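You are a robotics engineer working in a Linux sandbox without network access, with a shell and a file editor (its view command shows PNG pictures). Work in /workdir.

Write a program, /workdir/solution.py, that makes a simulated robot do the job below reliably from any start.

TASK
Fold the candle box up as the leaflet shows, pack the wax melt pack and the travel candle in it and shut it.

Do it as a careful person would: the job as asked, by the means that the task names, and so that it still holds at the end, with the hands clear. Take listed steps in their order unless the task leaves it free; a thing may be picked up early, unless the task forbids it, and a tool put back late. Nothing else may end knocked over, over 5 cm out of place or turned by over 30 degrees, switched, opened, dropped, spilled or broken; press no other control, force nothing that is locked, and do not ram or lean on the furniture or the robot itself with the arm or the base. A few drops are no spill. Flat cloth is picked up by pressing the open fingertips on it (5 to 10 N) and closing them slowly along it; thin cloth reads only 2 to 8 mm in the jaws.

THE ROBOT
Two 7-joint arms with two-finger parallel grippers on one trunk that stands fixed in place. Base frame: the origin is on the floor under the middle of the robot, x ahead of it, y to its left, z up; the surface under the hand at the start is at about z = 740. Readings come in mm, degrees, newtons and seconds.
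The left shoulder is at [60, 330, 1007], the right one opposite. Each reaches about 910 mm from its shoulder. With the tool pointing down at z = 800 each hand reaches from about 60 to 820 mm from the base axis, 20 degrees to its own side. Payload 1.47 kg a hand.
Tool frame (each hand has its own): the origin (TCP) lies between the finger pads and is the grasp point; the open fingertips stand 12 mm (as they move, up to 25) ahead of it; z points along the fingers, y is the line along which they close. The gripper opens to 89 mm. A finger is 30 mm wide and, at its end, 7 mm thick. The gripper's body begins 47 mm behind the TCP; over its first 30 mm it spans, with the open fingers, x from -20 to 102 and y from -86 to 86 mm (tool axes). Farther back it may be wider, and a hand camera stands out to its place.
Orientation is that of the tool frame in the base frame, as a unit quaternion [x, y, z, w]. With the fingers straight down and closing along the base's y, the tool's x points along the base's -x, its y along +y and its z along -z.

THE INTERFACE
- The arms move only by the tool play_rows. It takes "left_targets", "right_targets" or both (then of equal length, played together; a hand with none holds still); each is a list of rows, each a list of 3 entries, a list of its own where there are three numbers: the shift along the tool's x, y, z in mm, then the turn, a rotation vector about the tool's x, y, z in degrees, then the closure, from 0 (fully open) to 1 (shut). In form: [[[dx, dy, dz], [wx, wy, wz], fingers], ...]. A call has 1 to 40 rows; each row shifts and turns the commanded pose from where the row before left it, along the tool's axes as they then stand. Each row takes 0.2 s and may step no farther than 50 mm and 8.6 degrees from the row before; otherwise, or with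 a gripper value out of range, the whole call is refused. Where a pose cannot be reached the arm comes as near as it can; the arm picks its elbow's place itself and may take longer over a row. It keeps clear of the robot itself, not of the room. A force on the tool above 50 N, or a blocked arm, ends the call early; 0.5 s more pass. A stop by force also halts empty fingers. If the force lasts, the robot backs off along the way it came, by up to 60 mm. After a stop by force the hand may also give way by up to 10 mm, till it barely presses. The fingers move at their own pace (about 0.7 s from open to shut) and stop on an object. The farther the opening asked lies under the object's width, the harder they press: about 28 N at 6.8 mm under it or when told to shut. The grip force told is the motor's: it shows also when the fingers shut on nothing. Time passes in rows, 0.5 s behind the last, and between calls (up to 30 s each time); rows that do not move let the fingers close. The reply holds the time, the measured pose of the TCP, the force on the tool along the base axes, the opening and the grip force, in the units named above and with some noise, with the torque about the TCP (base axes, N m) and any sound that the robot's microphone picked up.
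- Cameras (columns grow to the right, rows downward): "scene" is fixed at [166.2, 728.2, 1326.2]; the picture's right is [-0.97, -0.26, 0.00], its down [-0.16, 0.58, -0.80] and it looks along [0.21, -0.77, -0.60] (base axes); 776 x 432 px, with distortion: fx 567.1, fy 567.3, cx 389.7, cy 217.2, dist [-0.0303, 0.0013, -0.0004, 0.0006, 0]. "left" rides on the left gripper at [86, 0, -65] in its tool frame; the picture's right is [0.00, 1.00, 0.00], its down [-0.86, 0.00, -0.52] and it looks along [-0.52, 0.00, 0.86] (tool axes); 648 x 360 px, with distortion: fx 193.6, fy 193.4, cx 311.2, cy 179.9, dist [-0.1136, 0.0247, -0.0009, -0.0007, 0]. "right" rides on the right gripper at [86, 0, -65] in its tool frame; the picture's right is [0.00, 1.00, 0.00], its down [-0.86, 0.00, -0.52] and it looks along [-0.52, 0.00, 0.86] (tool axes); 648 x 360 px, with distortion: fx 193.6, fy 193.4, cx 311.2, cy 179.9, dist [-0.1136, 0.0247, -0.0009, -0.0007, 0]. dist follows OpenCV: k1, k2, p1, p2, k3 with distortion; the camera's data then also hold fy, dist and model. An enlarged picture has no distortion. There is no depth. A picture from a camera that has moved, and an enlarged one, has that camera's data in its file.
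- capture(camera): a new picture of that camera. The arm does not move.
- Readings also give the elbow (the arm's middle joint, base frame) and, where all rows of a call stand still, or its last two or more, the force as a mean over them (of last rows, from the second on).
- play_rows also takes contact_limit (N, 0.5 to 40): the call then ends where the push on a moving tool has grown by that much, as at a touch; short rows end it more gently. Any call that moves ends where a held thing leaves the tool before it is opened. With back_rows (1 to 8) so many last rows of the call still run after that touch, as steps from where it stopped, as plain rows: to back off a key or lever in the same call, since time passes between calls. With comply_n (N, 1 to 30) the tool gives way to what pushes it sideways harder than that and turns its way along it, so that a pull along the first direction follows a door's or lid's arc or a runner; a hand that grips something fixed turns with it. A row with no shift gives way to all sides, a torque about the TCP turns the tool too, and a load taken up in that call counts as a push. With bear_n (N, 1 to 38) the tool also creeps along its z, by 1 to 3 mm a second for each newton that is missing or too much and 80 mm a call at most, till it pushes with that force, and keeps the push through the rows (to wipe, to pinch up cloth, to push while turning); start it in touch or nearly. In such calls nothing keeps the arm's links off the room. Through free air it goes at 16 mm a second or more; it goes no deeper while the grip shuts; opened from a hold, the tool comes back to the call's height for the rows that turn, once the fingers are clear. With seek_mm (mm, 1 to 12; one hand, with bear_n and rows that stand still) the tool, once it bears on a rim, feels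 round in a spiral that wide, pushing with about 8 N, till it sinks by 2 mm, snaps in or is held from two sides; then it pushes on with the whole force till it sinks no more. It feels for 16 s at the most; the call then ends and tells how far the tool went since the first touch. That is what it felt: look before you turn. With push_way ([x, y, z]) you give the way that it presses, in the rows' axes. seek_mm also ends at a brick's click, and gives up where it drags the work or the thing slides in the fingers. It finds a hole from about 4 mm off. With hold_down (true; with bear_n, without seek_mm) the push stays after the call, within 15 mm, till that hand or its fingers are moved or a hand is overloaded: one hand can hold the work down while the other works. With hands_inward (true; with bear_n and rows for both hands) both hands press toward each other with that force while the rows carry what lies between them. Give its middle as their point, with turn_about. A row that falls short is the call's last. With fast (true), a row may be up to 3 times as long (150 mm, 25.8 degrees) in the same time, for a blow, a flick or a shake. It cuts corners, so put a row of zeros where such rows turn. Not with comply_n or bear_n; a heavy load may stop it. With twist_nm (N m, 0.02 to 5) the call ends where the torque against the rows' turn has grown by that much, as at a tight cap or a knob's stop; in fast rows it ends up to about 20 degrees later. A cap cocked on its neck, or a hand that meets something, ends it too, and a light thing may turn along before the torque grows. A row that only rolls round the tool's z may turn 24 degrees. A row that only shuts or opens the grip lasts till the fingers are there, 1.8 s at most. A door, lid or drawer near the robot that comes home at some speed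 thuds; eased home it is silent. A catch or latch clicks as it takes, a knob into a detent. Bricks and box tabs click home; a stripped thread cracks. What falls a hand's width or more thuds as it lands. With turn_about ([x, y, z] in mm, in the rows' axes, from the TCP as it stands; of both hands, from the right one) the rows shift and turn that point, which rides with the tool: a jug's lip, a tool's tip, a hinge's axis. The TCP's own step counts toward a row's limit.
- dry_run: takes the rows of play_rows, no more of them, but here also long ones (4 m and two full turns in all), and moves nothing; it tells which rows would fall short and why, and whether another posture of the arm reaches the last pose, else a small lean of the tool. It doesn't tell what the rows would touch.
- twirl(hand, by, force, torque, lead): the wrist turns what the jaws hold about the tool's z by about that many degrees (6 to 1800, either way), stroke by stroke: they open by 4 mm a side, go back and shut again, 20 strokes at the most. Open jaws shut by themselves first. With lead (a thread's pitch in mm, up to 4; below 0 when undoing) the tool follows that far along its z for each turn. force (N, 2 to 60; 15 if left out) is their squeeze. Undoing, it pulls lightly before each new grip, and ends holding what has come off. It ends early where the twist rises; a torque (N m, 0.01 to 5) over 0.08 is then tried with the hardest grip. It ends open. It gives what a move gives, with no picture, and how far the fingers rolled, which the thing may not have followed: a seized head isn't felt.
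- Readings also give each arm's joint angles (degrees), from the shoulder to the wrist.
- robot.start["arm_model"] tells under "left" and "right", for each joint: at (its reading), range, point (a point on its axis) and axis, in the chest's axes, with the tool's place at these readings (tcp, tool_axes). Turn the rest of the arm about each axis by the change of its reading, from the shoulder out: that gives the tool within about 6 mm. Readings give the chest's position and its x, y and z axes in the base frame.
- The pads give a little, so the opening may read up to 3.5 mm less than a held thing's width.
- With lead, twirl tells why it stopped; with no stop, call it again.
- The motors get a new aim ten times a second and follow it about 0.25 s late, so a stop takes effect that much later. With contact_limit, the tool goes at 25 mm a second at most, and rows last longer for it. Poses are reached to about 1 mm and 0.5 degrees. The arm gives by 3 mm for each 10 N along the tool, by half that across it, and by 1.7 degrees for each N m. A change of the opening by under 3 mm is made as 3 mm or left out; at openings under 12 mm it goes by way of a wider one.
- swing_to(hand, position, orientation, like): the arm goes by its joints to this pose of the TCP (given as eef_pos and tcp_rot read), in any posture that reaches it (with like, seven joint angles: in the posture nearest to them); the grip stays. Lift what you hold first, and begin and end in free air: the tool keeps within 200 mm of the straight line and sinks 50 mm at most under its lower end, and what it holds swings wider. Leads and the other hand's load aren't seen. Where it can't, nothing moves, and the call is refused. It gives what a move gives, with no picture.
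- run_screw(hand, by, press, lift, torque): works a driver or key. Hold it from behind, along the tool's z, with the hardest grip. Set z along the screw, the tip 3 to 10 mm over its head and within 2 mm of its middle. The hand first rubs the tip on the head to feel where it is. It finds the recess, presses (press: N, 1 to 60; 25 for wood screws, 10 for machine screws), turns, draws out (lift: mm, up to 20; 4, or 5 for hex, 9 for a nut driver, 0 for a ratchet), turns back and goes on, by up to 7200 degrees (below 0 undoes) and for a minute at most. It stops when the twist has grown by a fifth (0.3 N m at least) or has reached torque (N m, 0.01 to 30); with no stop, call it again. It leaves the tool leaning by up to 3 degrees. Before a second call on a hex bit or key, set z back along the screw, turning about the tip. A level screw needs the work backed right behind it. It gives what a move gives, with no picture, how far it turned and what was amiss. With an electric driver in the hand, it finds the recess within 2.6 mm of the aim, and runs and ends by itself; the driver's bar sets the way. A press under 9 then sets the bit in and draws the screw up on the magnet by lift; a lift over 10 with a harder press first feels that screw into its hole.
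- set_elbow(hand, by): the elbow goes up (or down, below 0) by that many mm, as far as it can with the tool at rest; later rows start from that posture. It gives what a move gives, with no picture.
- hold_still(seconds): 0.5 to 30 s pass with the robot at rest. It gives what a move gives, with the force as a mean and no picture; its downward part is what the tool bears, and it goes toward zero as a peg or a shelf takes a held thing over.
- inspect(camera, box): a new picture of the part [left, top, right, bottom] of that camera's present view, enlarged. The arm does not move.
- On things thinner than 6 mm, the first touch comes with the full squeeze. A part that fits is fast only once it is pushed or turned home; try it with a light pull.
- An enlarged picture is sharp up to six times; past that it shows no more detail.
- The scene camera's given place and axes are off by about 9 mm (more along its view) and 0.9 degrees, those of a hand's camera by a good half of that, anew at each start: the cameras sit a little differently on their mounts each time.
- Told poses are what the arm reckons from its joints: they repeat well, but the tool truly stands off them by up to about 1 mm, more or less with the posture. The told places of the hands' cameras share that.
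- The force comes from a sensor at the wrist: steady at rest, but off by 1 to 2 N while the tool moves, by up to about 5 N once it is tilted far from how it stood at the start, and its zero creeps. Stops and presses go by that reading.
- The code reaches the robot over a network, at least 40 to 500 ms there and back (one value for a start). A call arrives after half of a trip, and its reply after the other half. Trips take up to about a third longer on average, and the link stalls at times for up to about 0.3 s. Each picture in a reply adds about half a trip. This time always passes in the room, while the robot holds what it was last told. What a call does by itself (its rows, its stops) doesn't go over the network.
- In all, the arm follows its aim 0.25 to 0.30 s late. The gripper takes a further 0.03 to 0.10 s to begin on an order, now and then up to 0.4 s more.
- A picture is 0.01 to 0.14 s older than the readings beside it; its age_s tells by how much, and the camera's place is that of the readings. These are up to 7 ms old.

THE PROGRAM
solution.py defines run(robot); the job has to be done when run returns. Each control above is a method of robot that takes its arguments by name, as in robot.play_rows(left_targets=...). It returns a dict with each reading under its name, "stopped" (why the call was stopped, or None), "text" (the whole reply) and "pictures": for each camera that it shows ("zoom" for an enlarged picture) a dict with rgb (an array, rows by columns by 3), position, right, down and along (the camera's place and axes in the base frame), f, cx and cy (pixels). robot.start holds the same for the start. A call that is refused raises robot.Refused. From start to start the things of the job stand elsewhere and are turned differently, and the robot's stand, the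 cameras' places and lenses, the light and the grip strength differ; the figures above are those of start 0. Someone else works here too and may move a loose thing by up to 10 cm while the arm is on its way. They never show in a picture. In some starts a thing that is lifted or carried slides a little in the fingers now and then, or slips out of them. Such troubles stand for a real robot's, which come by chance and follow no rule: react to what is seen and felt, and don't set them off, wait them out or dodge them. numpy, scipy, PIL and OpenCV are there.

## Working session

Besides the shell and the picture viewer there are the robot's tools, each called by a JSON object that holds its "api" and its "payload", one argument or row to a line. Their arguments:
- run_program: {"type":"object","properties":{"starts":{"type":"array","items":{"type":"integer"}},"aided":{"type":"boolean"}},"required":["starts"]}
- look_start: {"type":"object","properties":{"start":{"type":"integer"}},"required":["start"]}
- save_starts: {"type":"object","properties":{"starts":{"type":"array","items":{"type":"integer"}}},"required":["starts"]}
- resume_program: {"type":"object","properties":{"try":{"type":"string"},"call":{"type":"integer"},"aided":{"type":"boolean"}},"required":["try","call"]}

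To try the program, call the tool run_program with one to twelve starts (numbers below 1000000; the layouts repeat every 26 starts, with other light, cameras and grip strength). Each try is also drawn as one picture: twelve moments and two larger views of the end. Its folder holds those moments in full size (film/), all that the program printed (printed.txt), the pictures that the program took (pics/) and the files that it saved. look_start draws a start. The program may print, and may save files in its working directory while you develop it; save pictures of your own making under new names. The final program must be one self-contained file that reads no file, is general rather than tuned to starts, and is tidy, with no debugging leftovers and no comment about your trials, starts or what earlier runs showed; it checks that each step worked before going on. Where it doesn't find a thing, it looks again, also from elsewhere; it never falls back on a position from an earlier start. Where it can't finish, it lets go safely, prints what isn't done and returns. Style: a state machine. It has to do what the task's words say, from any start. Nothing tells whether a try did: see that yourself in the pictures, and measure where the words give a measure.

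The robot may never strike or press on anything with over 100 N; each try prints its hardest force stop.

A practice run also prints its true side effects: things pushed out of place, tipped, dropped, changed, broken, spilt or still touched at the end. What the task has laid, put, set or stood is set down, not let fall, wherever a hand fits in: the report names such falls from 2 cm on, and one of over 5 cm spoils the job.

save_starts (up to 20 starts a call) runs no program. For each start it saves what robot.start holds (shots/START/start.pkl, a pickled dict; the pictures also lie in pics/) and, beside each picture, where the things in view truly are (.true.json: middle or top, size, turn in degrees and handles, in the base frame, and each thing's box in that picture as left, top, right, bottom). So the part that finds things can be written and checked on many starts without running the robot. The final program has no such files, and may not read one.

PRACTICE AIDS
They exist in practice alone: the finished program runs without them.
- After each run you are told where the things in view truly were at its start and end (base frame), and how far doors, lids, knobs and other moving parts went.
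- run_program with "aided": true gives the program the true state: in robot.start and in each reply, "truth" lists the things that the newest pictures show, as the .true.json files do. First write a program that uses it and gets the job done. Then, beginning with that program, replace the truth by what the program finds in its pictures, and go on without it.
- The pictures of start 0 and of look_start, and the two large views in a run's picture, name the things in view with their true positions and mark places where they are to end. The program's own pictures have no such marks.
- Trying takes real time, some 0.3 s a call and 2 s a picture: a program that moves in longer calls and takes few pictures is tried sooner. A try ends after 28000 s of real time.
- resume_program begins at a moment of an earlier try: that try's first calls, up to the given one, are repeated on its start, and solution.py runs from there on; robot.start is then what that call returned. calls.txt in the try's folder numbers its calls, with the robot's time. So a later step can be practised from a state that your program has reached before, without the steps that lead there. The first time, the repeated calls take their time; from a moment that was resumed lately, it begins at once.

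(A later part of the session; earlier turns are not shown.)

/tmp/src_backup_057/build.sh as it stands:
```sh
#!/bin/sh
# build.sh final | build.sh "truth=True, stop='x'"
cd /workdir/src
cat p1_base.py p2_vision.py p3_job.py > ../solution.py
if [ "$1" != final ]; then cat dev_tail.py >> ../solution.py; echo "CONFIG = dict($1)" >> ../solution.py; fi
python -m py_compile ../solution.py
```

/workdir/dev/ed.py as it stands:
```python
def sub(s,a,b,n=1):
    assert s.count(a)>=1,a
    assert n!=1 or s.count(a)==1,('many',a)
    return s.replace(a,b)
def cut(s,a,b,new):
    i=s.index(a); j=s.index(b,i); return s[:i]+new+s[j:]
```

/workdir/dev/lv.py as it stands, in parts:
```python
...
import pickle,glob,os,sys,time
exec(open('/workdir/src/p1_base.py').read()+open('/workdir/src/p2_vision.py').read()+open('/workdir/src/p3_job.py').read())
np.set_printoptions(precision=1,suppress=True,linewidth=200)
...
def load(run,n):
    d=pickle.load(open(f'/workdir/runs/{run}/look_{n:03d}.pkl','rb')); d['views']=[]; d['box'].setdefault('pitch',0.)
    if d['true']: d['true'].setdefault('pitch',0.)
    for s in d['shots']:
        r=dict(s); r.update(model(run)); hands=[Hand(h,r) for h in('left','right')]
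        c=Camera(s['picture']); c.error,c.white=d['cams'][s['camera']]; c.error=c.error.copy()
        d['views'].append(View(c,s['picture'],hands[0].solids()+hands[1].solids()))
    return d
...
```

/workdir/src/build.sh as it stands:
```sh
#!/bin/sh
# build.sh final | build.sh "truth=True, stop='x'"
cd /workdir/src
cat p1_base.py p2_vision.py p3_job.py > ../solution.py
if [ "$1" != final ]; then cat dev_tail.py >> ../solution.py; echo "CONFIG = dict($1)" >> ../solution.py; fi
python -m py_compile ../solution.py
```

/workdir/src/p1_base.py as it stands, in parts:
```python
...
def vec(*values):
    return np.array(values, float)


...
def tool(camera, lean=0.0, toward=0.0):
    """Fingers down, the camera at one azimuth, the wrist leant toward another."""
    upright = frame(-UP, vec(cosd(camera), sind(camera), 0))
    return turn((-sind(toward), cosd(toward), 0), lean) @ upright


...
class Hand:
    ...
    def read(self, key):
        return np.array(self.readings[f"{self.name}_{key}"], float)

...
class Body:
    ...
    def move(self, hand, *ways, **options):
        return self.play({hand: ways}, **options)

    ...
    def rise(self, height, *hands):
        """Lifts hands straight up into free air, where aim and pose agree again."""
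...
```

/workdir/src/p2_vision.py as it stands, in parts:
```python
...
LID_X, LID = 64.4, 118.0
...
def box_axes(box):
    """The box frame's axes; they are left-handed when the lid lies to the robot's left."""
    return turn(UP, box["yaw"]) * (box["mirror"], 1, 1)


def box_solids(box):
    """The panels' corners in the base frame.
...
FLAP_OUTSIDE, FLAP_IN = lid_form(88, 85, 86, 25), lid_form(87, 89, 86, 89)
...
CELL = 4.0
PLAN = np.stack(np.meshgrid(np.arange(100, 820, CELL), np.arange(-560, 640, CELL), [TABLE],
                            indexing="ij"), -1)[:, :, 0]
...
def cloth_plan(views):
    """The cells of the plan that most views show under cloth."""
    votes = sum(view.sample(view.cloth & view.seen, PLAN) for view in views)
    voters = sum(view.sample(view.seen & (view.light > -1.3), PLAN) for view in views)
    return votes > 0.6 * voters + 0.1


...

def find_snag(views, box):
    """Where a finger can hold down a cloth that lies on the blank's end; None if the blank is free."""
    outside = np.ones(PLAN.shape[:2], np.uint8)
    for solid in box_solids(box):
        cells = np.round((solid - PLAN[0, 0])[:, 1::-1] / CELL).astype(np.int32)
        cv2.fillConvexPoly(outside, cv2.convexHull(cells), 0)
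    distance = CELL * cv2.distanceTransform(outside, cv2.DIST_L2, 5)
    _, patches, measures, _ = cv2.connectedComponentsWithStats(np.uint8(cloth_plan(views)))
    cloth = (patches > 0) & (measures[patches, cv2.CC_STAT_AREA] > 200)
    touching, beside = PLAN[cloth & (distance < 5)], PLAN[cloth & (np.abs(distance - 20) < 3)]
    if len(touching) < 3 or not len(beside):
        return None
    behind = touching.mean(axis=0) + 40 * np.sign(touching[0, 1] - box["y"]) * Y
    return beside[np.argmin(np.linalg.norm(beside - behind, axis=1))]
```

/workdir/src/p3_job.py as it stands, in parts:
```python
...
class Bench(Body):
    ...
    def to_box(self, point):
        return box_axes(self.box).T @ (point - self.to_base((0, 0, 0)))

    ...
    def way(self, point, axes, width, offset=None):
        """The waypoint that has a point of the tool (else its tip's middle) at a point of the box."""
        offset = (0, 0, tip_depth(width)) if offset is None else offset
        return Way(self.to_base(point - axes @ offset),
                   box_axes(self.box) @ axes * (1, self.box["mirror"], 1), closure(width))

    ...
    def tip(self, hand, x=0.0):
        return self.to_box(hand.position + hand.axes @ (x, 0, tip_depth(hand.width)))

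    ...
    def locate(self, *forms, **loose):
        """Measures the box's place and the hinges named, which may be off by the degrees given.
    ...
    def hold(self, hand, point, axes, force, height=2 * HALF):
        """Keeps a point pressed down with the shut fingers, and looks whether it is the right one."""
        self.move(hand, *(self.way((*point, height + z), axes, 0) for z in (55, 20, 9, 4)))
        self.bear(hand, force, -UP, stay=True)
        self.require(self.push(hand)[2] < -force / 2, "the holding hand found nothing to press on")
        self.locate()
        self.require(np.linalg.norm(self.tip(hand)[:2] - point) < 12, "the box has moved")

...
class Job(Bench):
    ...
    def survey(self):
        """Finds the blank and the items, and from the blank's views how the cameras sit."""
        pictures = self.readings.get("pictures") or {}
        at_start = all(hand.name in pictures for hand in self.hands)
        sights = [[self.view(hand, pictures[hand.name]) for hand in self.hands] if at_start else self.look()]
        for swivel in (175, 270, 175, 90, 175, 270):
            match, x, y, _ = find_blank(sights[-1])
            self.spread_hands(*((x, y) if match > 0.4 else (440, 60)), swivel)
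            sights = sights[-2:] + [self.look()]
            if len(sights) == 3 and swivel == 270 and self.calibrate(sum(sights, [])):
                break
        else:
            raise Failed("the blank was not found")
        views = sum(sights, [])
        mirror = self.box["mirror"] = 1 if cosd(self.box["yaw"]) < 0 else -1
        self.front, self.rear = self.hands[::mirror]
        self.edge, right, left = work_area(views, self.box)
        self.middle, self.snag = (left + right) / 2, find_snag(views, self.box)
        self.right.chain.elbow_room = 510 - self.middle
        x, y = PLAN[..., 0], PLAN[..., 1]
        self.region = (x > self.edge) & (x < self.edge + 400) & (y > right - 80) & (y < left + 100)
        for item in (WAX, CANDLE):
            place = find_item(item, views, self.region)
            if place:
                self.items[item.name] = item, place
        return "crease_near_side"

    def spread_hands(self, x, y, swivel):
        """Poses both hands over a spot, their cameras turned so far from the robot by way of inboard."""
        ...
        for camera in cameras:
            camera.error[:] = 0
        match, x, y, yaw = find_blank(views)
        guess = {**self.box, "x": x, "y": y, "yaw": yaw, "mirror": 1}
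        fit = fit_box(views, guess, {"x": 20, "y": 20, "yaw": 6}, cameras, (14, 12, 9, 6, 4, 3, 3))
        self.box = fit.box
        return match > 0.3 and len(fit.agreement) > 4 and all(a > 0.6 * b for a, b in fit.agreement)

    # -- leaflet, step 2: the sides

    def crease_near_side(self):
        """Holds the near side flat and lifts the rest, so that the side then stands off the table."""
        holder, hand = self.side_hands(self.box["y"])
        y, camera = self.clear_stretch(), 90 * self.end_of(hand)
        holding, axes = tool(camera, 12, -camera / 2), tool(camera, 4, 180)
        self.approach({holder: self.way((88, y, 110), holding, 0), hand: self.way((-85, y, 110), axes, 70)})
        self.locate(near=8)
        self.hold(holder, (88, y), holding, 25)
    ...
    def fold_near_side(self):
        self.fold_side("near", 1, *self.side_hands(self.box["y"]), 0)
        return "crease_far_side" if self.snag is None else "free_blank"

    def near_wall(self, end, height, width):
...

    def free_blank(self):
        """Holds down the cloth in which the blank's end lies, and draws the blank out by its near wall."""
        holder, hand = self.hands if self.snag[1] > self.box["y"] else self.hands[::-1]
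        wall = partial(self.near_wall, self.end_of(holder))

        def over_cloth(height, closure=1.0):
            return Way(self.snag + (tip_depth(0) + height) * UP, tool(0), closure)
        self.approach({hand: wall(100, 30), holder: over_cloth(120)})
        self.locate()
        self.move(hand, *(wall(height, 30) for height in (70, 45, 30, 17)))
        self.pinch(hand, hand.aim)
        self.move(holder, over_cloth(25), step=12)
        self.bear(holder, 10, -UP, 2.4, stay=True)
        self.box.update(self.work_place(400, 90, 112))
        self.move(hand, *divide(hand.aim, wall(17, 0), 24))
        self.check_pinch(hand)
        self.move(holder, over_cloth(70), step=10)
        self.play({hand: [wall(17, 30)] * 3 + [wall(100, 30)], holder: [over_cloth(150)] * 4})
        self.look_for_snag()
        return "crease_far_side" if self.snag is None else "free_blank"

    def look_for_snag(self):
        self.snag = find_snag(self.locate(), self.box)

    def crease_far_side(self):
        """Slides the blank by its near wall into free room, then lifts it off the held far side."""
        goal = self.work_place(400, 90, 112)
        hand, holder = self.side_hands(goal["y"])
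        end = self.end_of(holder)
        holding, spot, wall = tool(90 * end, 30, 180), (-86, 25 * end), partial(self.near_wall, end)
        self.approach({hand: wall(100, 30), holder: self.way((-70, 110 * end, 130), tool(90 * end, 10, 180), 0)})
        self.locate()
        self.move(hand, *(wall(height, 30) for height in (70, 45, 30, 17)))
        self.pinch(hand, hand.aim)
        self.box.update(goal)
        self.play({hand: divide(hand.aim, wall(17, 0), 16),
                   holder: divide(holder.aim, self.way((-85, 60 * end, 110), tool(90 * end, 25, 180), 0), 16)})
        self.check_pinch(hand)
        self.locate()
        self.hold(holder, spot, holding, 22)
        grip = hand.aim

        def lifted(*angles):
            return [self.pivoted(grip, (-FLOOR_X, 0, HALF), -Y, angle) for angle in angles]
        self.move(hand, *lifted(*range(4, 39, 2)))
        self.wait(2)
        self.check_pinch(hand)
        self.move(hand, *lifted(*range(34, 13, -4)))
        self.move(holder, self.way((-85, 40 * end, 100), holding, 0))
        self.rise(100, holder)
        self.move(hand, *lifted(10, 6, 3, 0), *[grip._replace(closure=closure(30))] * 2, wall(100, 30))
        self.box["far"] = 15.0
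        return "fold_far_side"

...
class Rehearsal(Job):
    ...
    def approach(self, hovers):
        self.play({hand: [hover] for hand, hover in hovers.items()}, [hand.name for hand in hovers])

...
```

```bash
cd /workdir; grep -A100 "== pack_candle" runs/059_start3/log.txt | cut -c1-200 
```

```text
== pack_candle #260 t494 real1527 
#261 t496 L1488 K box[0 -2 0 0 0] 
#262 t498 L1489 F box[0 -2 0 0 0] 
 loc35 0.95 [0.8 1.4 0 ] 
#265 t500 L1492 F 
 seek travel candle [-0.2 -1.2 85 ]
#267 t501 L1492 F 
 seek travel candle [-0.6 -2 85 ]
#269 t503 L1492 F 
 seek travel candle [0.4 -1.6 85 ]
#271 t504 L1495 F 
#272 t506 L1496 F 
#273 t508 L1498 F w54.0 
#274 t509 L1499 F w54.0 candle[607 33 801] 
#275 t512 L1501 F w54.0 candle[405 -46 802] 
#276 t516 L1504 F w54.0 candle[406 -46 757] stopped in row 13 (left hand): the force on the tool changed by as much as was asked; the commanded pose now lies on the row's lin
#277 t517 L1506 F 
#278 t518 L1507 F 
#279 t520 L1508 F 
#281 t521 L1510 F 
== tuck_wings #281 t521 real1572 
#282 t526 L1554 K 
#283 t530 L1555 K K[0.7 1 -1.1]@[-44 281 147] 
#284 t531 L1555 F 
#285 t534 L1555 Fswing 
#286 t536 L1555 F 
 loc40 0.89 [0.8 1.7 0 ] back 47/46 lid -1/1
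#289 t537 L1557 F box[-1 -2 0 0 0] 
#290 t540 L1557 Fbear F[-3.2 1.3 -10.1]@[45 -56 44] box[-1 -2 0 0 0] 
 loc41 0.82 [-0.1 2.5 -0.1] 
#293 t543 L1559 K F[-3.4 1.3 -10.1]@[45 -57 44] box[0 -3 0 0 0] 
#294 t544 L1560 K F[-2.8 1 -9.8]@[45 -57 44] box[0 -3 0 0 0] 
#295 t550 L1561 K F[-3 1.3 -9.7]@[45 -57 44] K[1.6 -0.1 -1 ]@[-44 14 88] LID=38 LBE=90 BW=91 box[0 -3 0 0 0] 
#296 t551 L1563 F K[1.1 0.3 -1.3]@[-44 13 87] RBE=90 box[0 -3 0 0 0] 
#297 t552 L1564 F K[1.1 0.3 -1.5]@[-44 14 87] box[0 -3 0 0 0] 
#298 t554 L1565 F RW=49 box[0 -4 0 0 0] 
#299 t556 L1566 FK F[-5.8 1.2 0 ]@[79 4 82] K[6.1 0.5 -1.1]@[-28 15 89] LID=36 RW=94 LW=82 box[1 -4 0 0 0] 
#300 t559 L1569 FK F[-4.8 1 -0.8]@[78 -11 51] K[5 0.5 -1.1]@[-28 -3 63] LID=62 LW=86 box[0 -6 0 1 0] 
#301 t561 L1571 FK RW=86 t pack[468 -43 755] candle[409 -42 757] box[-4 -7 0 1 0] 
#302 t564 L1572 F box[-4 -7 0 1 0] 
#303 t565 L1573 K K[-0.7 -0.3 -4 ]@[-43 -7 53] LID=70 box[-5 -8 0 1 0] 
#304 t572 L1574 wait K[0.2 0.3 -2.6]@[-43 -8 52] box[-5 -8 0 1 0] 
#305 t574 L1575 K box[-5 -8 0 1 0] 
#306 t575 L1576 K box[-5 -8 0 1 0] 
== check_lid #306 t575 real1699 
#307 t577 L1581 K box[-5 -8 0 1 0] 
#308 t580 L1581 F box[-5 -8 0 1 0] 
 loc42 0.98 [0.3 0.6 0.3] back 92/91 lid 70/71 near wing 86/86 flap 54/54
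== tuck_flap #310 t580 real1709 
#311 t584 L1600 K K[1.2 1 -0.2]@[-1 134 122] 
#312 t585 L1600 F 
 loc43 0.97 [0.7 0.9 0.1] 
#315 t588 L1602 FK 
#316 t590 L1603 K t pack[469 -39 755] box[-1 -4 0 0 0] 
#317 t591 L1604 F F[-0.6 0.8 1.3]@[2 -79 74] box[-1 -4 0 0 0] 
#318 t594 L1605 FK F[-0.6 10.4 -3 ]@[0 -84 62] K[1.3 -11.2 -0.1]@[-3 61 27] FL=100 LID=74 t pack[471 -26 755] candle[412 -27 757] box[-2 -16 0 0 0] 
#319 t596 L1607 Kbear F[-0.4 10.7 -2.5]@[0 -84 62] K[1.3 -10.9 0 ]@[-3 61 27] box[-2 -17 0 0 0] 
#320 t600 L1608 F F[-0.7 13.3 -5.2]@[0 -86 45] K[0.9 -11.7 -0.1]@[-3 62 27] FL=93 BW=88 LID=84 box[-2 -17 0 0 0] 
#321 t602 L1610 FK box[0 -17 0 -1 0] 
#322 t603 L1612 FK box[0 -17 0 -1 0] 
== check_lid #322 t603 real1769 
#323 t606 L1581 K 
#324 t607 L1581 F 
 loc44 0.98 [-1.1 0.7 0.4] back 86/88 lid 86/85 near wing 86/86 flap 89/92
== press_lid #326 t607 real1775 
#327 t610 L1620 F 
#328 t610 L1621 F 
#329 t613 L1622 F F[-2.7 2.1 -5.3]@[1 -33 40] FL=87 LID=93 
#330 t621 L1623 wait F[-1.2 1 -2.5]@[1 -33 38] 
#331 t623 L1624 F 
#332 t624 L1625 F 
== check_lid #332 t624 real1808 
#333 t625 L1581 K 
#334 t626 L1581 F 
 loc45 0.98 [-0.9 0.1 0.5] back 90/88 lid 91/94 near wing 86/87 flap 25/85
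== tuck_flap #336 t626 real1812 
#337 t630 L1600 K 
#338 t631 L1600 F K[0.9 1.2 -0.3]@[0 133 122] 
 loc46 0.98 [0.3 0.4 0.1] 
#341 t633 L1602 FK K[0.9 1.2 -0.3]@[0 97 28] 
#342 t635 L1603 K t pack[469 -22 755] candle[410 -20 757] box[-1 -6 0 0 0] 
#343 t636 L1604 F box[-1 -6 0 0 0] 
#344 t639 L1605 FK FL=85 t pack[469 -2 755] candle[410 0 757] box[0 -26 0 0 0] 
#345 t642 L1607 Kbear t pack[469 36 755] candle[410 38 757] box[0 -64 0 0 0] 
#346 t645 L1608 F LID=94 t pack[469 51 755] candle[410 53 757] box[0 -80 0 0 0] 
#347 t646 L1610 FK t pack[469 55 755] box[-1 -83 0 0 0] 
#348 t648 L1612 FK box[-1 -83 0 0 0] 
== check_lid #348 t648 real1851 
#349 t650 L1581 K box[-1 -5 0 0 0] 
#350 t652 L1581 F box[-1 -5 0 0 0] 
 loc47 0.96 [0.5 0.4 -0.1] back 89/88 lid 92/94 near wing 86/87 flap 25/85
end real1857 11:00:07 edge 296.0 -86.0 {'RS': 90, 'LS': 88, 'BW': 88, 'RW': 86, 'LID': 94, 'LW': 86, 'FW': 89, 'RFE': 89, 'LFE': 89, 'RBE': 90, 'LBE': 90, 'IW': 97, 'WT': 80, 'FL': 85}
```

View /workdir/runs/059_start3/film.png

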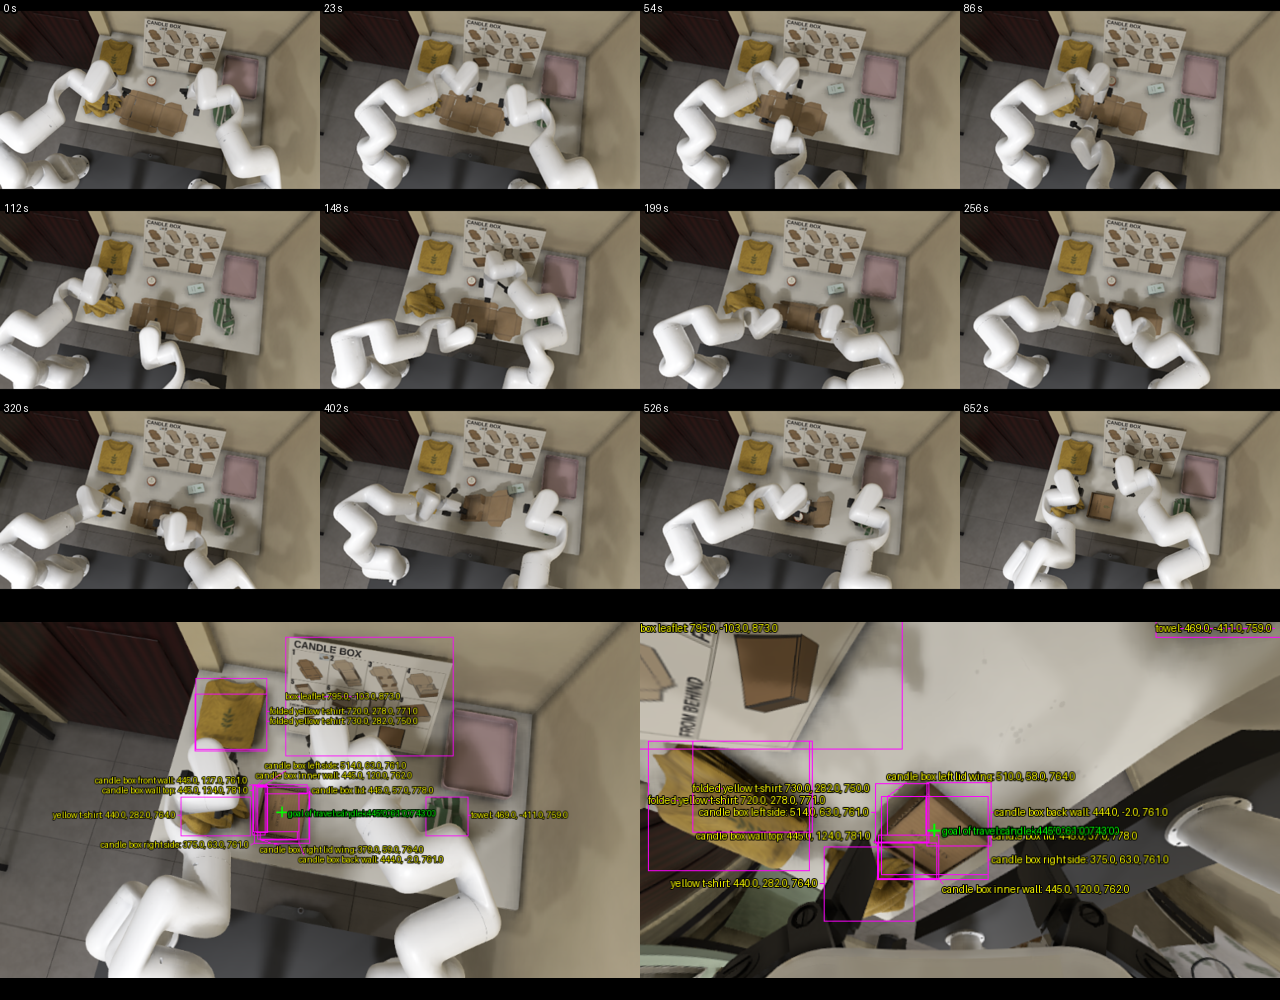

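```bash
cd /workdir; cat dev/top.py; python dev/top.py 059_start2:9 059_start2:10 059_start5:9 059_start5:10; grep -A32 "== free_blank #46" runs/059_start5/log.txt | cut -c1-200
```

```text
"top.py RUN_startS looks... : plan views round the shirt/box of given looks"
import sys,pickle,cv2,numpy as np
exec(open('/workdir/src/p1_base.py').read()+open('/workdir/src/p2_vision.py').read())
tiles=[]
for a in sys.argv[1:]:
    run,k=a.split(':'); d=pickle.load(open(f'/workdir/runs/{run}/look_{int(k):03d}.pkl','rb'))
    for s in d['shots']:
        im=np.array(s['picture']['rgb']).astype(np.uint8).copy(); im=np.clip(im*(200/np.percentile(im,90)),0,255).astype(np.uint8)
        cv2.putText(im,f"{a} {d['state']} {s['camera']}",(5,14),0,.45,(255,0,0),1); tiles.append(im)
while len(tiles)%2: tiles.append(0*tiles[0])
cv2.imwrite('/tmp/sheet.png',np.vstack([np.hstack(tiles[i:i+2]) for i in range(0,len(tiles),2)])[...,::-1])
== free_blank #46 t86 real299 [392 320 740]
#47 t92 L1166 F 
#48 t94 L1166 K 
 loc9 0.91 [0.4 0 0.1] 
#51 t96 L1168 K 
#52 t98 L1169 K w2.8 RS=82 
#53 t100 L1170 F w2.8 -shirt[389 384 764] 
#54 t103 L1171 Fbear F[-2.2 1.5 -10.1]@[-73 -166 10] w2.8 
#55 t108 L1173 K F[0.2 -4.8 -10.1]@[5 -254 10] K[-1.8 7.5 -0.1]@[74 4 20] w7.8 FW=0 -shirt[391 379 762] box[5 -19 2 11 1] 
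FAILED the right hand's fingers are 7.8 mm apart, not 2.6
#56 t110 L1019 F F[0.5 -4.8 -9.9]@[5 -254 10] K[-1.9 7.3 0.1]@[73 4 20] w7.8 box[5 -19 2 11 1] 
#57 t111 L1020 F K[1 0.1 -3.5]@[70 10 19] w3.1 -shirt[399 365 762] box[-2 -1 1 0 1] 
#58 t112 L1021 F K[1 0.1 -3.4]@[70 10 19] w3.1 
#59 t114 L1019 K RS=76 box[1 -4 1 2 1] 
#60 t115 L1020 K box[1 -4 1 2 1] 
#61 t117 L1021 K box[1 -4 1 2 1] 
== free_blank #61 t117 real729 [392 320 740]
#62 t118 L1166 F box[1 -4 1 2 1] 
#63 t119 L1166 K box[1 -4 1 2 1] 
 loc10 0.90 [-1 3.6 -0.1] 
#66 t122 L1168 K box[1 -4 1 0 1] 
#67 t123 L1169 K w2.8 RS=82 box[2 -4 1 0 1] 
#68 t125 L1170 F w2.8 box[1 -4 1 0 1] 
#69 t128 L1171 Fbear F[-2.2 1.2 -9.8]@[0 -257 5] w2.8 box[2 -4 1 0 1] 
#70 t134 L1173 K F[-2.6 1.1 -10 ]@[7 -257 5] w2.8 box[2 -4 2 0 1] 
#71 t136 L1175 F w2.8 box[2 -4 2 0 1] 
#72 t138 L1176 FK RS=76 box[3 -6 1 1 1] 
 loc11 0.92 [-0.1 2.2 -0 ] 
end real1046 10:46:37 edge 252.0 18.0 {'RS': 76, 'LS': 1, 'BW': 0, 'FW': 0, 'RW': 3, 'RFE': -2}
```

View /tmp/sheet.png

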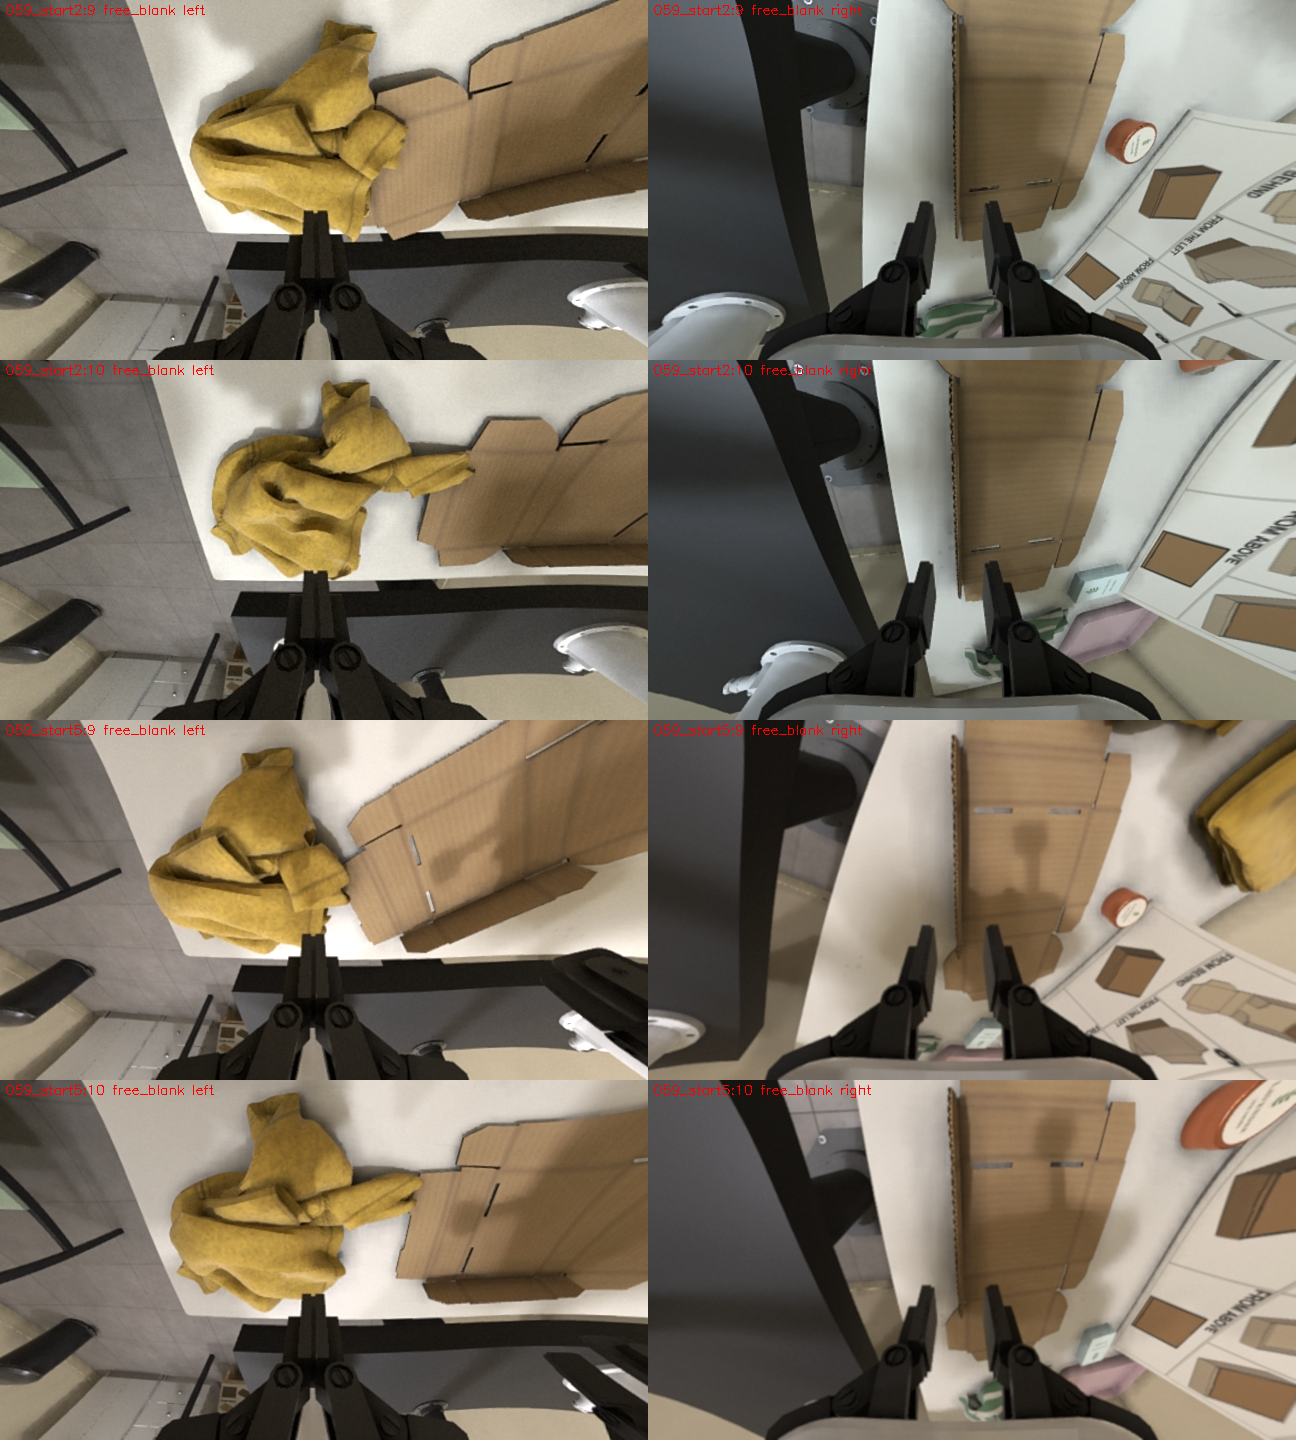

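```bash
cd /workdir
python - <<'E'
import pickle,numpy as np
tp=pickle.load(open('/workdir/dev/trueposes.pkl','rb'))
EDGE=[200,250,250,300,300,250,300,200,300,250,200,250,200,250,300,300,350,350,250,200,300,300,300,250,350,250]
MID={**dict.fromkeys((0,1,4,7,10,12,13,14,17,18,22,24),62),**dict.fromkeys((5,11,16,19,20),12),**dict.fromkeys((2,9,15,21,23,25),-38),**dict.fromkeys((3,6,8),-88)}
for n in range(26):
    c,yaw=tp[n]; a=np.radians(yaw); R=np.array([[np.cos(a),-np.sin(a)],[np.sin(a),np.cos(a)]])
    out=[]
    for p in ((136,278),(106,305)):
        out.append((R.T@(np.array([EDGE[n]+p[0],MID[n]+p[1]])-c[:2])).round())
    print(n,np.round(c[:2]-np.array([EDGE[n],MID[n]])),round(yaw),*out)
E
grep -A40 "== check_lid #291" runs/059_start0/log.txt | cut -c1-200
```

```text
0 [125.  73.] -172 [ -39. -201.] [ -13. -232.]
1 [178. 108.] 177 [  50. -168.] [  82. -193.]
2 [154.  76.] 15 [ 35. 200.] [ 13. 233.]
3 [126. 137.] 174 [   4. -141.] [  37. -165.]
4 [185.  59.] -2 [-57. 217.] [-88. 243.]
5 [170. 128.] -152 [ -42. -148.] [ -28. -186.]
6 [155.  20.] 144 [ 167. -197.] [ 208. -201.]
7 [119.  81.] -166 [ -66. -187.] [ -43. -220.]
8 [136.  84.] 170 [  35. -191.] [  70. -212.]
9 [112.  31.] 165 [  39. -245.] [  74. -264.]
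10 [165.  97.] -149 [ -68. -170.] [ -56. -209.]
11 [177.  56.] -176 [  27. -225.] [  55. -253.]
12 [151. 111.] -172 [  -9. -167.] [  17. -198.]
13 [134.  31.] 174 [  24. -246.] [  57. -270.]
14 [149.  26.] -168 [ -41. -249.] [ -18. -282.]
15 [152. 134.] 164 [  55. -134.] [  91. -151.]
16 [150.  59.] 168 [  60. -211.] [  95. -231.]
17 [146.  14.] 166 [  75. -254.] [ 111. -272.]
18 [150.  82.] 157 [  89. -174.] [ 127. -188.]
19 [126. 100.] -146 [-107. -142.] [ -97. -181.]
20 [122.  -0.] 5 [ 40. 276.] [ 13. 305.]
21 [157.  51.] 164 [  84. -212.] [ 121. -229.]
22 [198.  34.] 147 [ 186. -170.] [ 226. -176.]
23 [109. 112.] 172 [  -3. -168.] [  31. -191.]
24 [204.   7.] 148 [ 201. -193.] [ 241. -200.]
25 [131.  78.] 19 [ 70. 187.] [ 51. 222.]
== check_lid #291 t567 real1312 
#292 t570 L1581 K box[-4 -5 0 1 0] 
#293 t573 L1581 F box[-4 -5 0 1 0] 
 loc38 0.98 [-0.9 -0.1 0.1] back 92/91 lid 70/72 near wing 86/86 flap 54/55
== tuck_flap #295 t573 real1325 
#296 t578 L1600 K K[0.5 1.8 -0.7]@[1 132 122] 
#297 t580 L1600 F K[0.7 1.9 -0.8]@[1 133 122] 
 loc39 0.97 [-0.8 -0.3 -0.1] 
#300 t582 L1602 FK F[0 1.5 -0.2]@[0 -79 106] K[0.5 1.8 -0.9]@[0 97 28] 
#301 t584 L1603 K K[0.5 1.3 -0.6]@[0 73 28] t pack[478 105 755] candle[422 104 757] box[1 -5 0 0 0] 
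#302 t585 L1604 F K[0.5 1.7 -0.7]@[0 73 29] box[1 -5 0 0 0] 
#303 t588 L1605 FK F[-2.3 11.5 -11.6]@[0 -82 66] K[-0.4 -14 -2.9]@[-3 65 29] FL=82 LID=74 t pack[480 114 755] candle[424 112 757] box[-1 -13 0 1 0] 
#304 t591 L1607 Kbear F[-2.4 11.5 -11.7]@[0 -82 66] K[-0.2 -11.5 -2.4]@[-3 65 29] box[-1 -13 0 1 0] 
#305 t594 L1608 F F[-1.3 20.8 -22.3]@[-2 -87 52] K[-0.3 -11.5 -2.6]@[-3 65 29] FL=84 FW=91 LFE=91 RFE=91 box[-1 -13 0 1 0] 
#306 t596 L1610 FK K[0.5 1.9 -0.8]@[3 81 28] FL=55 RFE=90 t pack[478 110 755] box[2 -10 0 0 0] 
#307 t598 L1612 FK K[0.5 2.1 -0.7]@[3 81 109] box[2 -10 0 0 0] 
== check_lid #307 t598 real1399 
#308 t600 L1581 K box[2 4 0 0 0] 
#309 t601 L1581 F box[2 4 0 0 0] 
 loc40 0.98 [-1.4 -0.6 -0.1] back 91/90 lid 72/74 near wing 86/86 flap 54/55
== tuck_flap #311 t601 real1410 
#312 t606 L1600 K K[0.6 2.3 -0.9]@[0 133 122] box[2 1 0 0 0] 
#313 t608 L1600 F K[0.6 2 -0.9]@[0 133 122] box[2 1 0 0 0] 
 loc41 0.97 [-1.1 -0.5 -0.2] 
#316 t610 L1602 FK K[0.5 1.9 -1 ]@[0 98 27] 
#317 t612 L1603 K K[0.5 1.2 -0.9]@[0 74 28] t pack[477 115 755] box[1 -5 0 0 0] 
#318 t613 L1604 F K[0.7 1.5 -0.8]@[0 74 28] box[1 -5 0 0 0] 
#319 t617 L1605 FK F[-1.2 11.3 -9 ]@[-1 -83 64] K[-0.8 -14 -3.3]@[-4 65 28] FL=74 FW=89 LID=76 t pack[479 123 755] candle[423 121 757] box[-1 -13 0 1 0] 
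#320 t619 L1607 Kbear F[-1.3 11.7 -9.1]@[-1 -83 64] K[1.3 -10.7 -2.3]@[-4 65 28] box[-1 -13 0 1 0] 
#321 t622 L1608 F F[-4 17.9 -36.4]@[-2 -84 58] K[1.8 -11.6 -1.7]@[-3 68 28] FL=64 BW=85 LID=82 box[-1 -13 0 1 0] 
#322 t624 L1610 FK K[0.3 2.2 -0.9]@[3 87 28] FL=58 box[-1 -13 0 1 0] 
#323 t626 L1612 FK K[0.4 2 -0.8]@[3 86 109] FL=55 box[-1 -13 0 1 0] 
== check_lid #323 t626 real1478 
#324 t628 L1581 K box[-1 -3 0 1 0] 
#325 t629 L1581 F box[-1 -3 0 1 0] 
 loc42 0.96 [-1.1 0 0 ] back 85/85 lid 82/82 near wing 86/86 flap 54/55
end real1487 10:53:57 edge 196.0 56.0 {'RS': 90, 'LS': 88, 'BW': 85, 'FW': 89, 'RW': 86, 'LID': 82, 'LW': 86, 'RFE': 90, 'LFE': 91, 'RBE': 90, 'LBE': 90, 'IW': 103, 'WT': 76, 'FL': 55}
```

```bash
cd /workdir; grep -A62 "== fold_front_wall #144" runs/059_start3/log.txt | cut -c1-180; grep -A14 "== fold_front_wall" runs/059_start0/log.txt | cut -c1-180
```

```text
== fold_front_wall #144 t286 real991 
#145 t291 L1310 F 
#146 t295 L1310 K 
 loc21 0.88 [0.4 0.8 0.2] 
#149 t298 L1312 K 
#150 t300 L1313 K K[-0.6 -0.8 -4.9]@[69 11 10] w2.8 RS=90 
 loc22 0.91 [0.5 3 0 ] 
#153 t302 L1321 K RS=74 box[-7 -2 1 0 0] 
FAILED the right hand's fingers are 0.0 mm apart, not 2.6
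#154 t302 L1019 F box[-7 -2 1 0 0] stopped in row 1 (right hand): the held thing left the tool; the commanded pose is now the measured one
#155 t304 L1019 F box[-7 -2 1 0 0] 
#156 t305 L1020 F box[-7 -2 1 0 0] 
#157 t306 L1021 F box[-7 -2 1 0 0] 
#158 t307 L1019 K box[-7 -2 1 0 0] 
#159 t309 L1020 K box[-7 -2 1 0 0] 
#160 t310 L1021 K box[-7 -2 1 0 0] 
== check_front_wall #160 t310 real1038 
#161 t312 L1361 K box[-7 -2 1 0 0] 
#162 t313 L1361 F box[-7 -2 1 0 0] 
 loc23 0.95 [0.5 1.2 0.1] front 0/-0 inner 0/0
== fold_front_wall #164 t313 real1043 
#165 t318 L1310 F 
#166 t320 L1310 K 
 loc24 0.89 [0.6 0.9 0.2] 
#169 t322 L1312 K 
#170 t323 L1313 K K[-0.1 0.6 -2.4]@[69 12 11] w2.8 RS=90 
 loc25 0.90 [0.2 2.3 -0 ] 
#173 t325 L1321 K w2.8 RS=69 box[4 -2 34 -1 21] 
#174 t326 L1323 F w2.8 box[4 -3 34 0 21] 
#175 t328 L1324 F w2.8 box[4 -3 34 0 21] 
#176 t330 L1325 FK F[-0 2.7 0.6]@[20 -144 6] K[0.5 -2.5 -0.8]@[68 11 11] w3.2 RS=90 IW=8 WT=9 FW=14 
#177 t331 L1327 K F[0.3 3 0.5]@[20 -144 6] K[-3.8 -6.8 -18.4]@[68 11 11] w3.2 
#178 t335 L1329 F F[0.1 2 -0.8]@[-34 -75 63] K[-2.7 -4.2 -17.8]@[67 10 10] w3.2 IW=5 WT=6 LFE=89 FW=87 RFE=89 box[-2 -1 0 -1 0] 
#179 t341 L1330 F F[-2 3.1 -4.4]@[-34 -36 51] K[-1.5 -4.3 -14.6]@[66 10 10] w3.2 IW=47 WT=35 LFE=98 FW=92 RFE=108 box[-3 -1 0 -1 0] 
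#180 t344 L1335 F F[-2.3 4.2 -18 ]@[-36 -25 30] K[-1 -3.8 -13.6]@[66 10 10] w3.2 IW=94 LFE=94 WT=23 LS=79 RFE=104 box[-3 -1 0 -1 0] 
#181 t347 L1338 F F[0.2 -8.6 -11 ]@[-35 -37 22] K[1.5 1.5 -10.2]@[66 8 9] w3.2 IW=106 LFE=89 WT=33 FW=88 LS=82 RFE=89 box[-3 -5 0 0 0] 
#182 t349 L1340 F F[-0.7 -7.3 -12.3]@[-36 -39 16] K[1.8 1.8 -9.2]@[66 7 9] w3.2 IW=110 WT=41 LS=84 box[-3 -5 0 0 0] 
#183 t352 L1341 Fbear F[-1.2 -8.9 -3.3]@[-33 -53 10] K[2.5 5.4 -5.7]@[66 5 9] w3.2 IW=122 WT=56 FW=91 LS=87 box[-3 -9 1 2 0] 
#184 t353 L1342 Fbear F[0.1 -7.7 -3.9]@[-33 -54 6] K[2.2 5.7 -6.3]@[66 5 9] w3.2 WT=58 box[-2 -10 0 2 0] 
#185 t356 L1342 Fbear F[-9.8 -0.1 -30.6]@[-34 -54 3] K[3.2 5.4 -4.2]@[66 5 9] w3.2 IW=119 WT=59 box[-2 -10 0 2 0] 
#186 t358 L1342 Fbear F[1.5 -4.2 -32.8]@[-34 -53 3] K[2.6 5.3 -5.6]@[66 5 8] w3.2 box[-2 -10 0 2 0] 
#187 t359 L1342 Fbear F[0.1 -5.1 -31.1]@[-34 -53 3] K[3.1 5.8 -4.2]@[66 5 8] w3.2 box[-2 -10 1 2 0] 
#188 t362 L1343 K F[-0.1 -4.2 -32.3]@[-34 -53 3] IW=118 box[-2 -10 0 2 0] 
#189 t364 L1347 K F[-0.1 -3.8 -32.6]@[-34 -44 3] WT=61 box[-2 -1 0 2 0] 
#190 t365 L1347 Kswing F[-0.3 -3.9 -32.1]@[-34 -44 3] box[-2 -1 0 2 0] 
#191 t368 L1347 K F[-0.1 -4.3 -31.7]@[-34 -44 3] box[-2 -1 0 2 0] 
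 loc26 0.91 [0.6 3.1 -0.2] 
#194 t369 L1349 K F[-1.1 -3.9 -32.4]@[-34 -45 3] rq[-39 -37 106 147 21 11 143] box[0 -3 0 1 0] 
#195 t371 L1351 Kbear F[0.2 -4 -31.6]@[-34 -45 3] K[-1.5 -2.5 -8.2]@[51 -59 46] rq[-40 -38 108 147 22 10 143] box[0 -3 0 1 0] 
#196 t374 L1351 Kbear F[0.4 -3.5 -31.1]@[-34 -46 3] K[-5.3 -6.2 -21.4]@[51 -60 45] rq[-41 -38 108 147 22 9 143] IW=111 WT=68 box[0 -3 0 1 0] 
#197 t376 L1351 Kbear F[0.5 -3.3 -31.1]@[-34 -46 3] K[-7.8 -9.2 -31.8]@[51 -60 43] rq[-41 -38 109 147 23 9 143] IW=96 FW=89 WT=84 LS=88 box[0 -3 1 1 0] heard: click, click
#198 t378 L1354 K F[0.7 -3.6 -30.8]@[-34 -46 3] box[0 -3 0 1 0] 
#199 t380 L1355 F F[0.5 3.3 -5.7]@[-29 -44 3] box[3 -2 0 1 0] 
#200 t381 L1356 FK box[4 -2 0 1 0] 
== check_front_wall #200 t381 real1243 
#201 t383 L1361 F box[4 -2 0 1 0] 
#202 t384 L1361 Fswing box[4 -2 0 1 0] 
#203 t386 L1361 F box[4 -2 0 1 0] 
#204 t388 L1361 K box[4 -2 0 1 0] 
#205 t390 L1361 F box[4 -2 0 1 0] 
 loc27 0.92 [-0.5 1.4 -0.2] front 88/89 inner 96/96
== crease_lid #207 t390 real1257 
#208 t393 L1401 K 
== fold_front_wall #132 t271 real603 
#133 t274 L1310 F 
#134 t277 L1310 Fswing 
#135 t278 L1310 F 
#136 t280 L1310 K 
#137 t283 L1310 Kswing 
#138 t284 L1310 K 
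 loc19 0.94 [-1.9 0.7 -0 ] 
#141 t286 L1312 K box[2 -1 1 0 0] 
#142 t288 L1313 K w2.8 RS=90 
 loc20 0.76 [-1.6 0.5 0.1] 
#145 t290 L1321 K w2.8 RS=69 box[6 0 34 0 21] 
#146 t291 L1323 F w2.8 box[6 0 34 0 21] 
#147 t293 L1324 F w2.8 box[6 -1 34 0 21] 
#148 t295 L1325 FK F[-0.1 3.4 0.2]@[20 -145 6] K[0.4 -2.2 -0.7]@[69 13 10] w3.1 RS=90 IW=7 WT=8 FW=13 
```

```bash
cd /workdir; cat /tmp/sn.py | head -30; python - <<'E'
exec(open('/workdir/dev/ed.py').read())
p='/workdir/src/p2_vision.py'; s=open(p).read()
s=s[:s.index('def find_snag')]+'''def find_snag(views, box):
    """Where to pinch a cloth that lies on the blank's end; None if the blank is free."""
    card = np.zeros(PLAN.shape[:2], np.uint8)
    for solid in box_solids(box):
        cells = np.round((solid - PLAN[0, 0])[:, 1::-1] / CELL).astype(np.int32)
        cv2.fillConvexPoly(card, cv2.convexHull(cells), 1)
    cloth = np.uint8(cloth_plan(views))
    solid = CELL * cv2.distanceTransform(cloth, cv2.DIST_L2, 5) >= 12
    distance = CELL * (cv2.distanceTransform(1 - card, cv2.DIST_L2, 5) - cv2.distanceTransform(card, cv2.DIST_L2, 5))
    if not solid.any() or distance[solid].min() > 18:
        return None
    return PLAN[solid & (distance < distance[solid].min() + 5)].mean(axis=0)
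'''
open(p,'w').write(s)
p='/workdir/src/p3_job.py'; s=open(p).read()
s=cut(s,'    def free_blank(self):','    def crease_far_side','')
s=sub(s,'''        return "crease_far_side" if self.snag is None else "free_blank"
''','''        return "crease_far_side"
''')
s=sub(s,'''        return "crease_near_side"

    def spread_hands''','''        return "crease_near_side" if self.snag is None else "free_blank"

    def spread_hands''')
s=sub(s,'''    # -- leaflet, step 2: the sides
''','''    def free_blank(self):
        """Holds the blank down and draws off the cloth in which its end lies."""
        x, y, _ = self.to_box(self.snag)
        end = np.sign(y)
        hand, holder = (self.rear, self.front) if end > 0 else (self.front, self.rear)
        holding, spot = tool(-90 * end, 20, -90 * end), (np.clip(x, -45, 45), y - 105 * end)

        def at(out, height, width):
            return self.way((x, y + out * end, height), tool(90 * end), width)
        self.approach({holder: self.way((*spot, 110), holding, 0), hand: at(0, 120, 60)})
        self.locate()
        self.hold(holder, spot, holding, 32)
        self.move(hand, at(0, 45, 60))
        self.move(hand, at(0, 3, 60), contact_limit=6, step=4)
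        height = self.tip(hand)[2]
        self.move(hand, *(at(0, height, width) for width in (50, 40, 30, 20, 10, 0, 0)))
        for out in range(8, 50, 8):
            self.move(hand, at(out, height + 2 + out / 5, 0), step=4)
        for out, up in ((52, 25), (56, 40), (64, 55), (72, 65)):
            self.move(hand, at(out, up, 0), step=6)
        self.move(hand, *[at(72, 65, 50)] * 3, at(72, 140, 60))
        self.rise(110, holder)
        self.look_for_snag()
        return "crease_near_side" if self.snag is None else "free_blank"

    def look_for_snag(self):
        self.snag = find_snag(self.locate(), self.box)

    # -- leaflet, step 2: the sides
''')
open(p,'w').write(s)
E
cat > /tmp/sn2.py <<'E'
import sys,pickle,glob; sys.path.insert(0,'/workdir/dev')
from lv import *
np.set_printoptions(precision=0,suppress=True)
for a in sys.argv[1:]:
    run,ks=a.split(':'); V=[]
    for k in ks.split(','):
        d,v=load(run,int(k))[:2]; V+=v
    b=d['true'] or d['box']; b={'mirror':1,**b}
    s=find_snag(V,b); print(a,s,None if s is None else box_axes(b).T@(s-vec(b['x'],b['y'],740)))
E
cat dev/lv.py
```

```text
import sys; sys.path.insert(0,'/workdir/dev')
from lv import *
tp=pickle.load(open('/workdir/dev/trueposes.pkl','rb'))
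for run in ('058_start0','058_start2','058_start5','058_start24','055_start20'):
    a,b=load(run,1),load(run,2); box={**a['true'],'mirror':1}; print(run,find_snag(a['views']+b['views'],box),work_area(a['views']+b['views'],box))
for n in range(26):
    st=pickle.load(open(f'/workdir/shots/{n}/start.pkl','rb')); c,yaw=tp[n]; hs=[Hand(h,st) for h in('left','right')]
    box=dict.fromkeys([*HINGES,'rise','pitch'],0.); box.update(x=c[0],y=c[1],yaw=yaw,mirror=1)
    V=[View(Camera(st['pictures'][h]),st['pictures'][h],hs[0].solids()+hs[1].solids()) for h in('left','right')]
    e,r,l=work_area(V,box); s=find_snag(V,box); print(n,e,(r+l)/2,l-r,s if s is None else s[:2]-(e,(r+l)/2))
"load look pickles: from lv import *; L=load(run,n)"
import pickle,glob,os,sys,time
exec(open('/workdir/src/p1_base.py').read()+open('/workdir/src/p2_vision.py').read()+open('/workdir/src/p3_job.py').read())
np.set_printoptions(precision=1,suppress=True,linewidth=200)
_m={}
def model(run):
    if run not in _m: _m[run]=pickle.load(open(sorted(glob.glob(f'/workdir/runs/{run}/state_*.pkl'))[0],'rb'))['model']
    return _m[run]
def load(run,n):
    d=pickle.load(open(f'/workdir/runs/{run}/look_{n:03d}.pkl','rb')); d['views']=[]; d['box'].setdefault('pitch',0.)
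    if d['true']: d['true'].setdefault('pitch',0.)
    for s in d['shots']:
        r=dict(s); r.update(model(run)); hands=[Hand(h,r) for h in('left','right')]
        c=Camera(s['picture']); c.error,c.white=d['cams'][s['camera']]; c.error=c.error.copy()
        d['views'].append(View(c,s['picture'],hands[0].solids()+hands[1].solids()))
    return d
def show(view,solids=None,extra=None,crop=True,scale=1.6):
    im=np.clip(view.rgb*190,0,255).astype(np.uint8)[...,::-1].copy(); im[~view.seen]=(im[~view.seen]*.5).astype(np.uint8)+np.uint8([40,0,0])
    im=cv2.resize(im,None,fx=scale,fy=scale,interpolation=cv2.INTER_CUBIC)
    if solids is not None:
        rows=view.outline(solids)
        if len(rows):
            px=view.trace(np.vstack(solids),rows); off,tell=view.edges(px,rows[:,3:],3)
            for p,o,t in zip(px,off,tell): cv2.circle(im,tuple(((p+.5)*scale-.5).round().astype(int)),1,(0,200,0) if t and abs(o)<1.8 else (0,0,255) if t else (255,128,0),-1)
    for s in extra or []: cv2.polylines(im,[cv2.convexHull(((view.project(s)+.5)*scale).astype(np.int32))],True,(255,0,255),1)
    if crop and solids is not None:
        c=np.clip(view.project(np.vstack(solids)),0,CANVAS); c=(c.min(0)+c.max(0))/2*scale; w,h=640,440
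        x=int(np.clip(c[0]-w/2,0,im.shape[1]-w)); y=int(np.clip(c[1]-h/2,0,im.shape[0]-h)); im=im[y:y+h,x:x+w]
    return im
def sheet(ims,cols=2,name='/tmp/sheet.png'):
    ims=list(ims)+[np.zeros_like(ims[0])]*(-len(ims)%cols)
    cv2.imwrite(name,np.vstack([np.hstack(ims[i:i+cols]) for i in range(0,len(ims),cols)]))
```

```bash
cd /workdir; cat > /tmp/sn2.py <<'E'
import sys; sys.path.insert(0,'/workdir/dev')
from lv import *
for a in sys.argv[1:]:
    run,ks=a.split(':'); V=[]
    for k in ks.split(','):
        d=load(run,int(k)); V+=d['views']
    b=d['true'] or d['box']; b={**b,'mirror':1}
    s=find_snag(V,b); print(a,s,None if s is None else box_axes(b).T@(s-vec(b['x'],b['y'],740)))
E
python /tmp/sn2.py 059_start0:1,2 059_start2:1,2 059_start3:1,2 059_start5:1,2 059_start2:9 059_start2:10 059_start5:9 059_start5:10 059_start3:10 058_start24:1,2;  sh src/build.sh "truth=False, tries=1, stop='crease_near_side'"
```

```text
059_start0:1,2 None None
059_start2:1,2 [382. 250. 740.] [ 33.4 210.3   0. ]
059_start3:1,2 [433.3 194.7 740. ] [   7.8 -145.3    0. ]
059_start5:1,2 [390.7 298.7 740. ] [ -49.8 -153.8    0. ]
059_start2:9 [373.3 225.3 740. ] [ 21.3 192.9   0. ]
059_start2:10 [417.1 148.  740. ] [ 39.3 226.    0. ]
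059_start5:9 [383.1 295.1 740. ] [ -50.3 -149.9    0. ]
059_start5:10 [436.9 226.2 740. ] [ -42.6 -158.     0. ]
059_start3:10 None None
058_start24:1,2 None None
```

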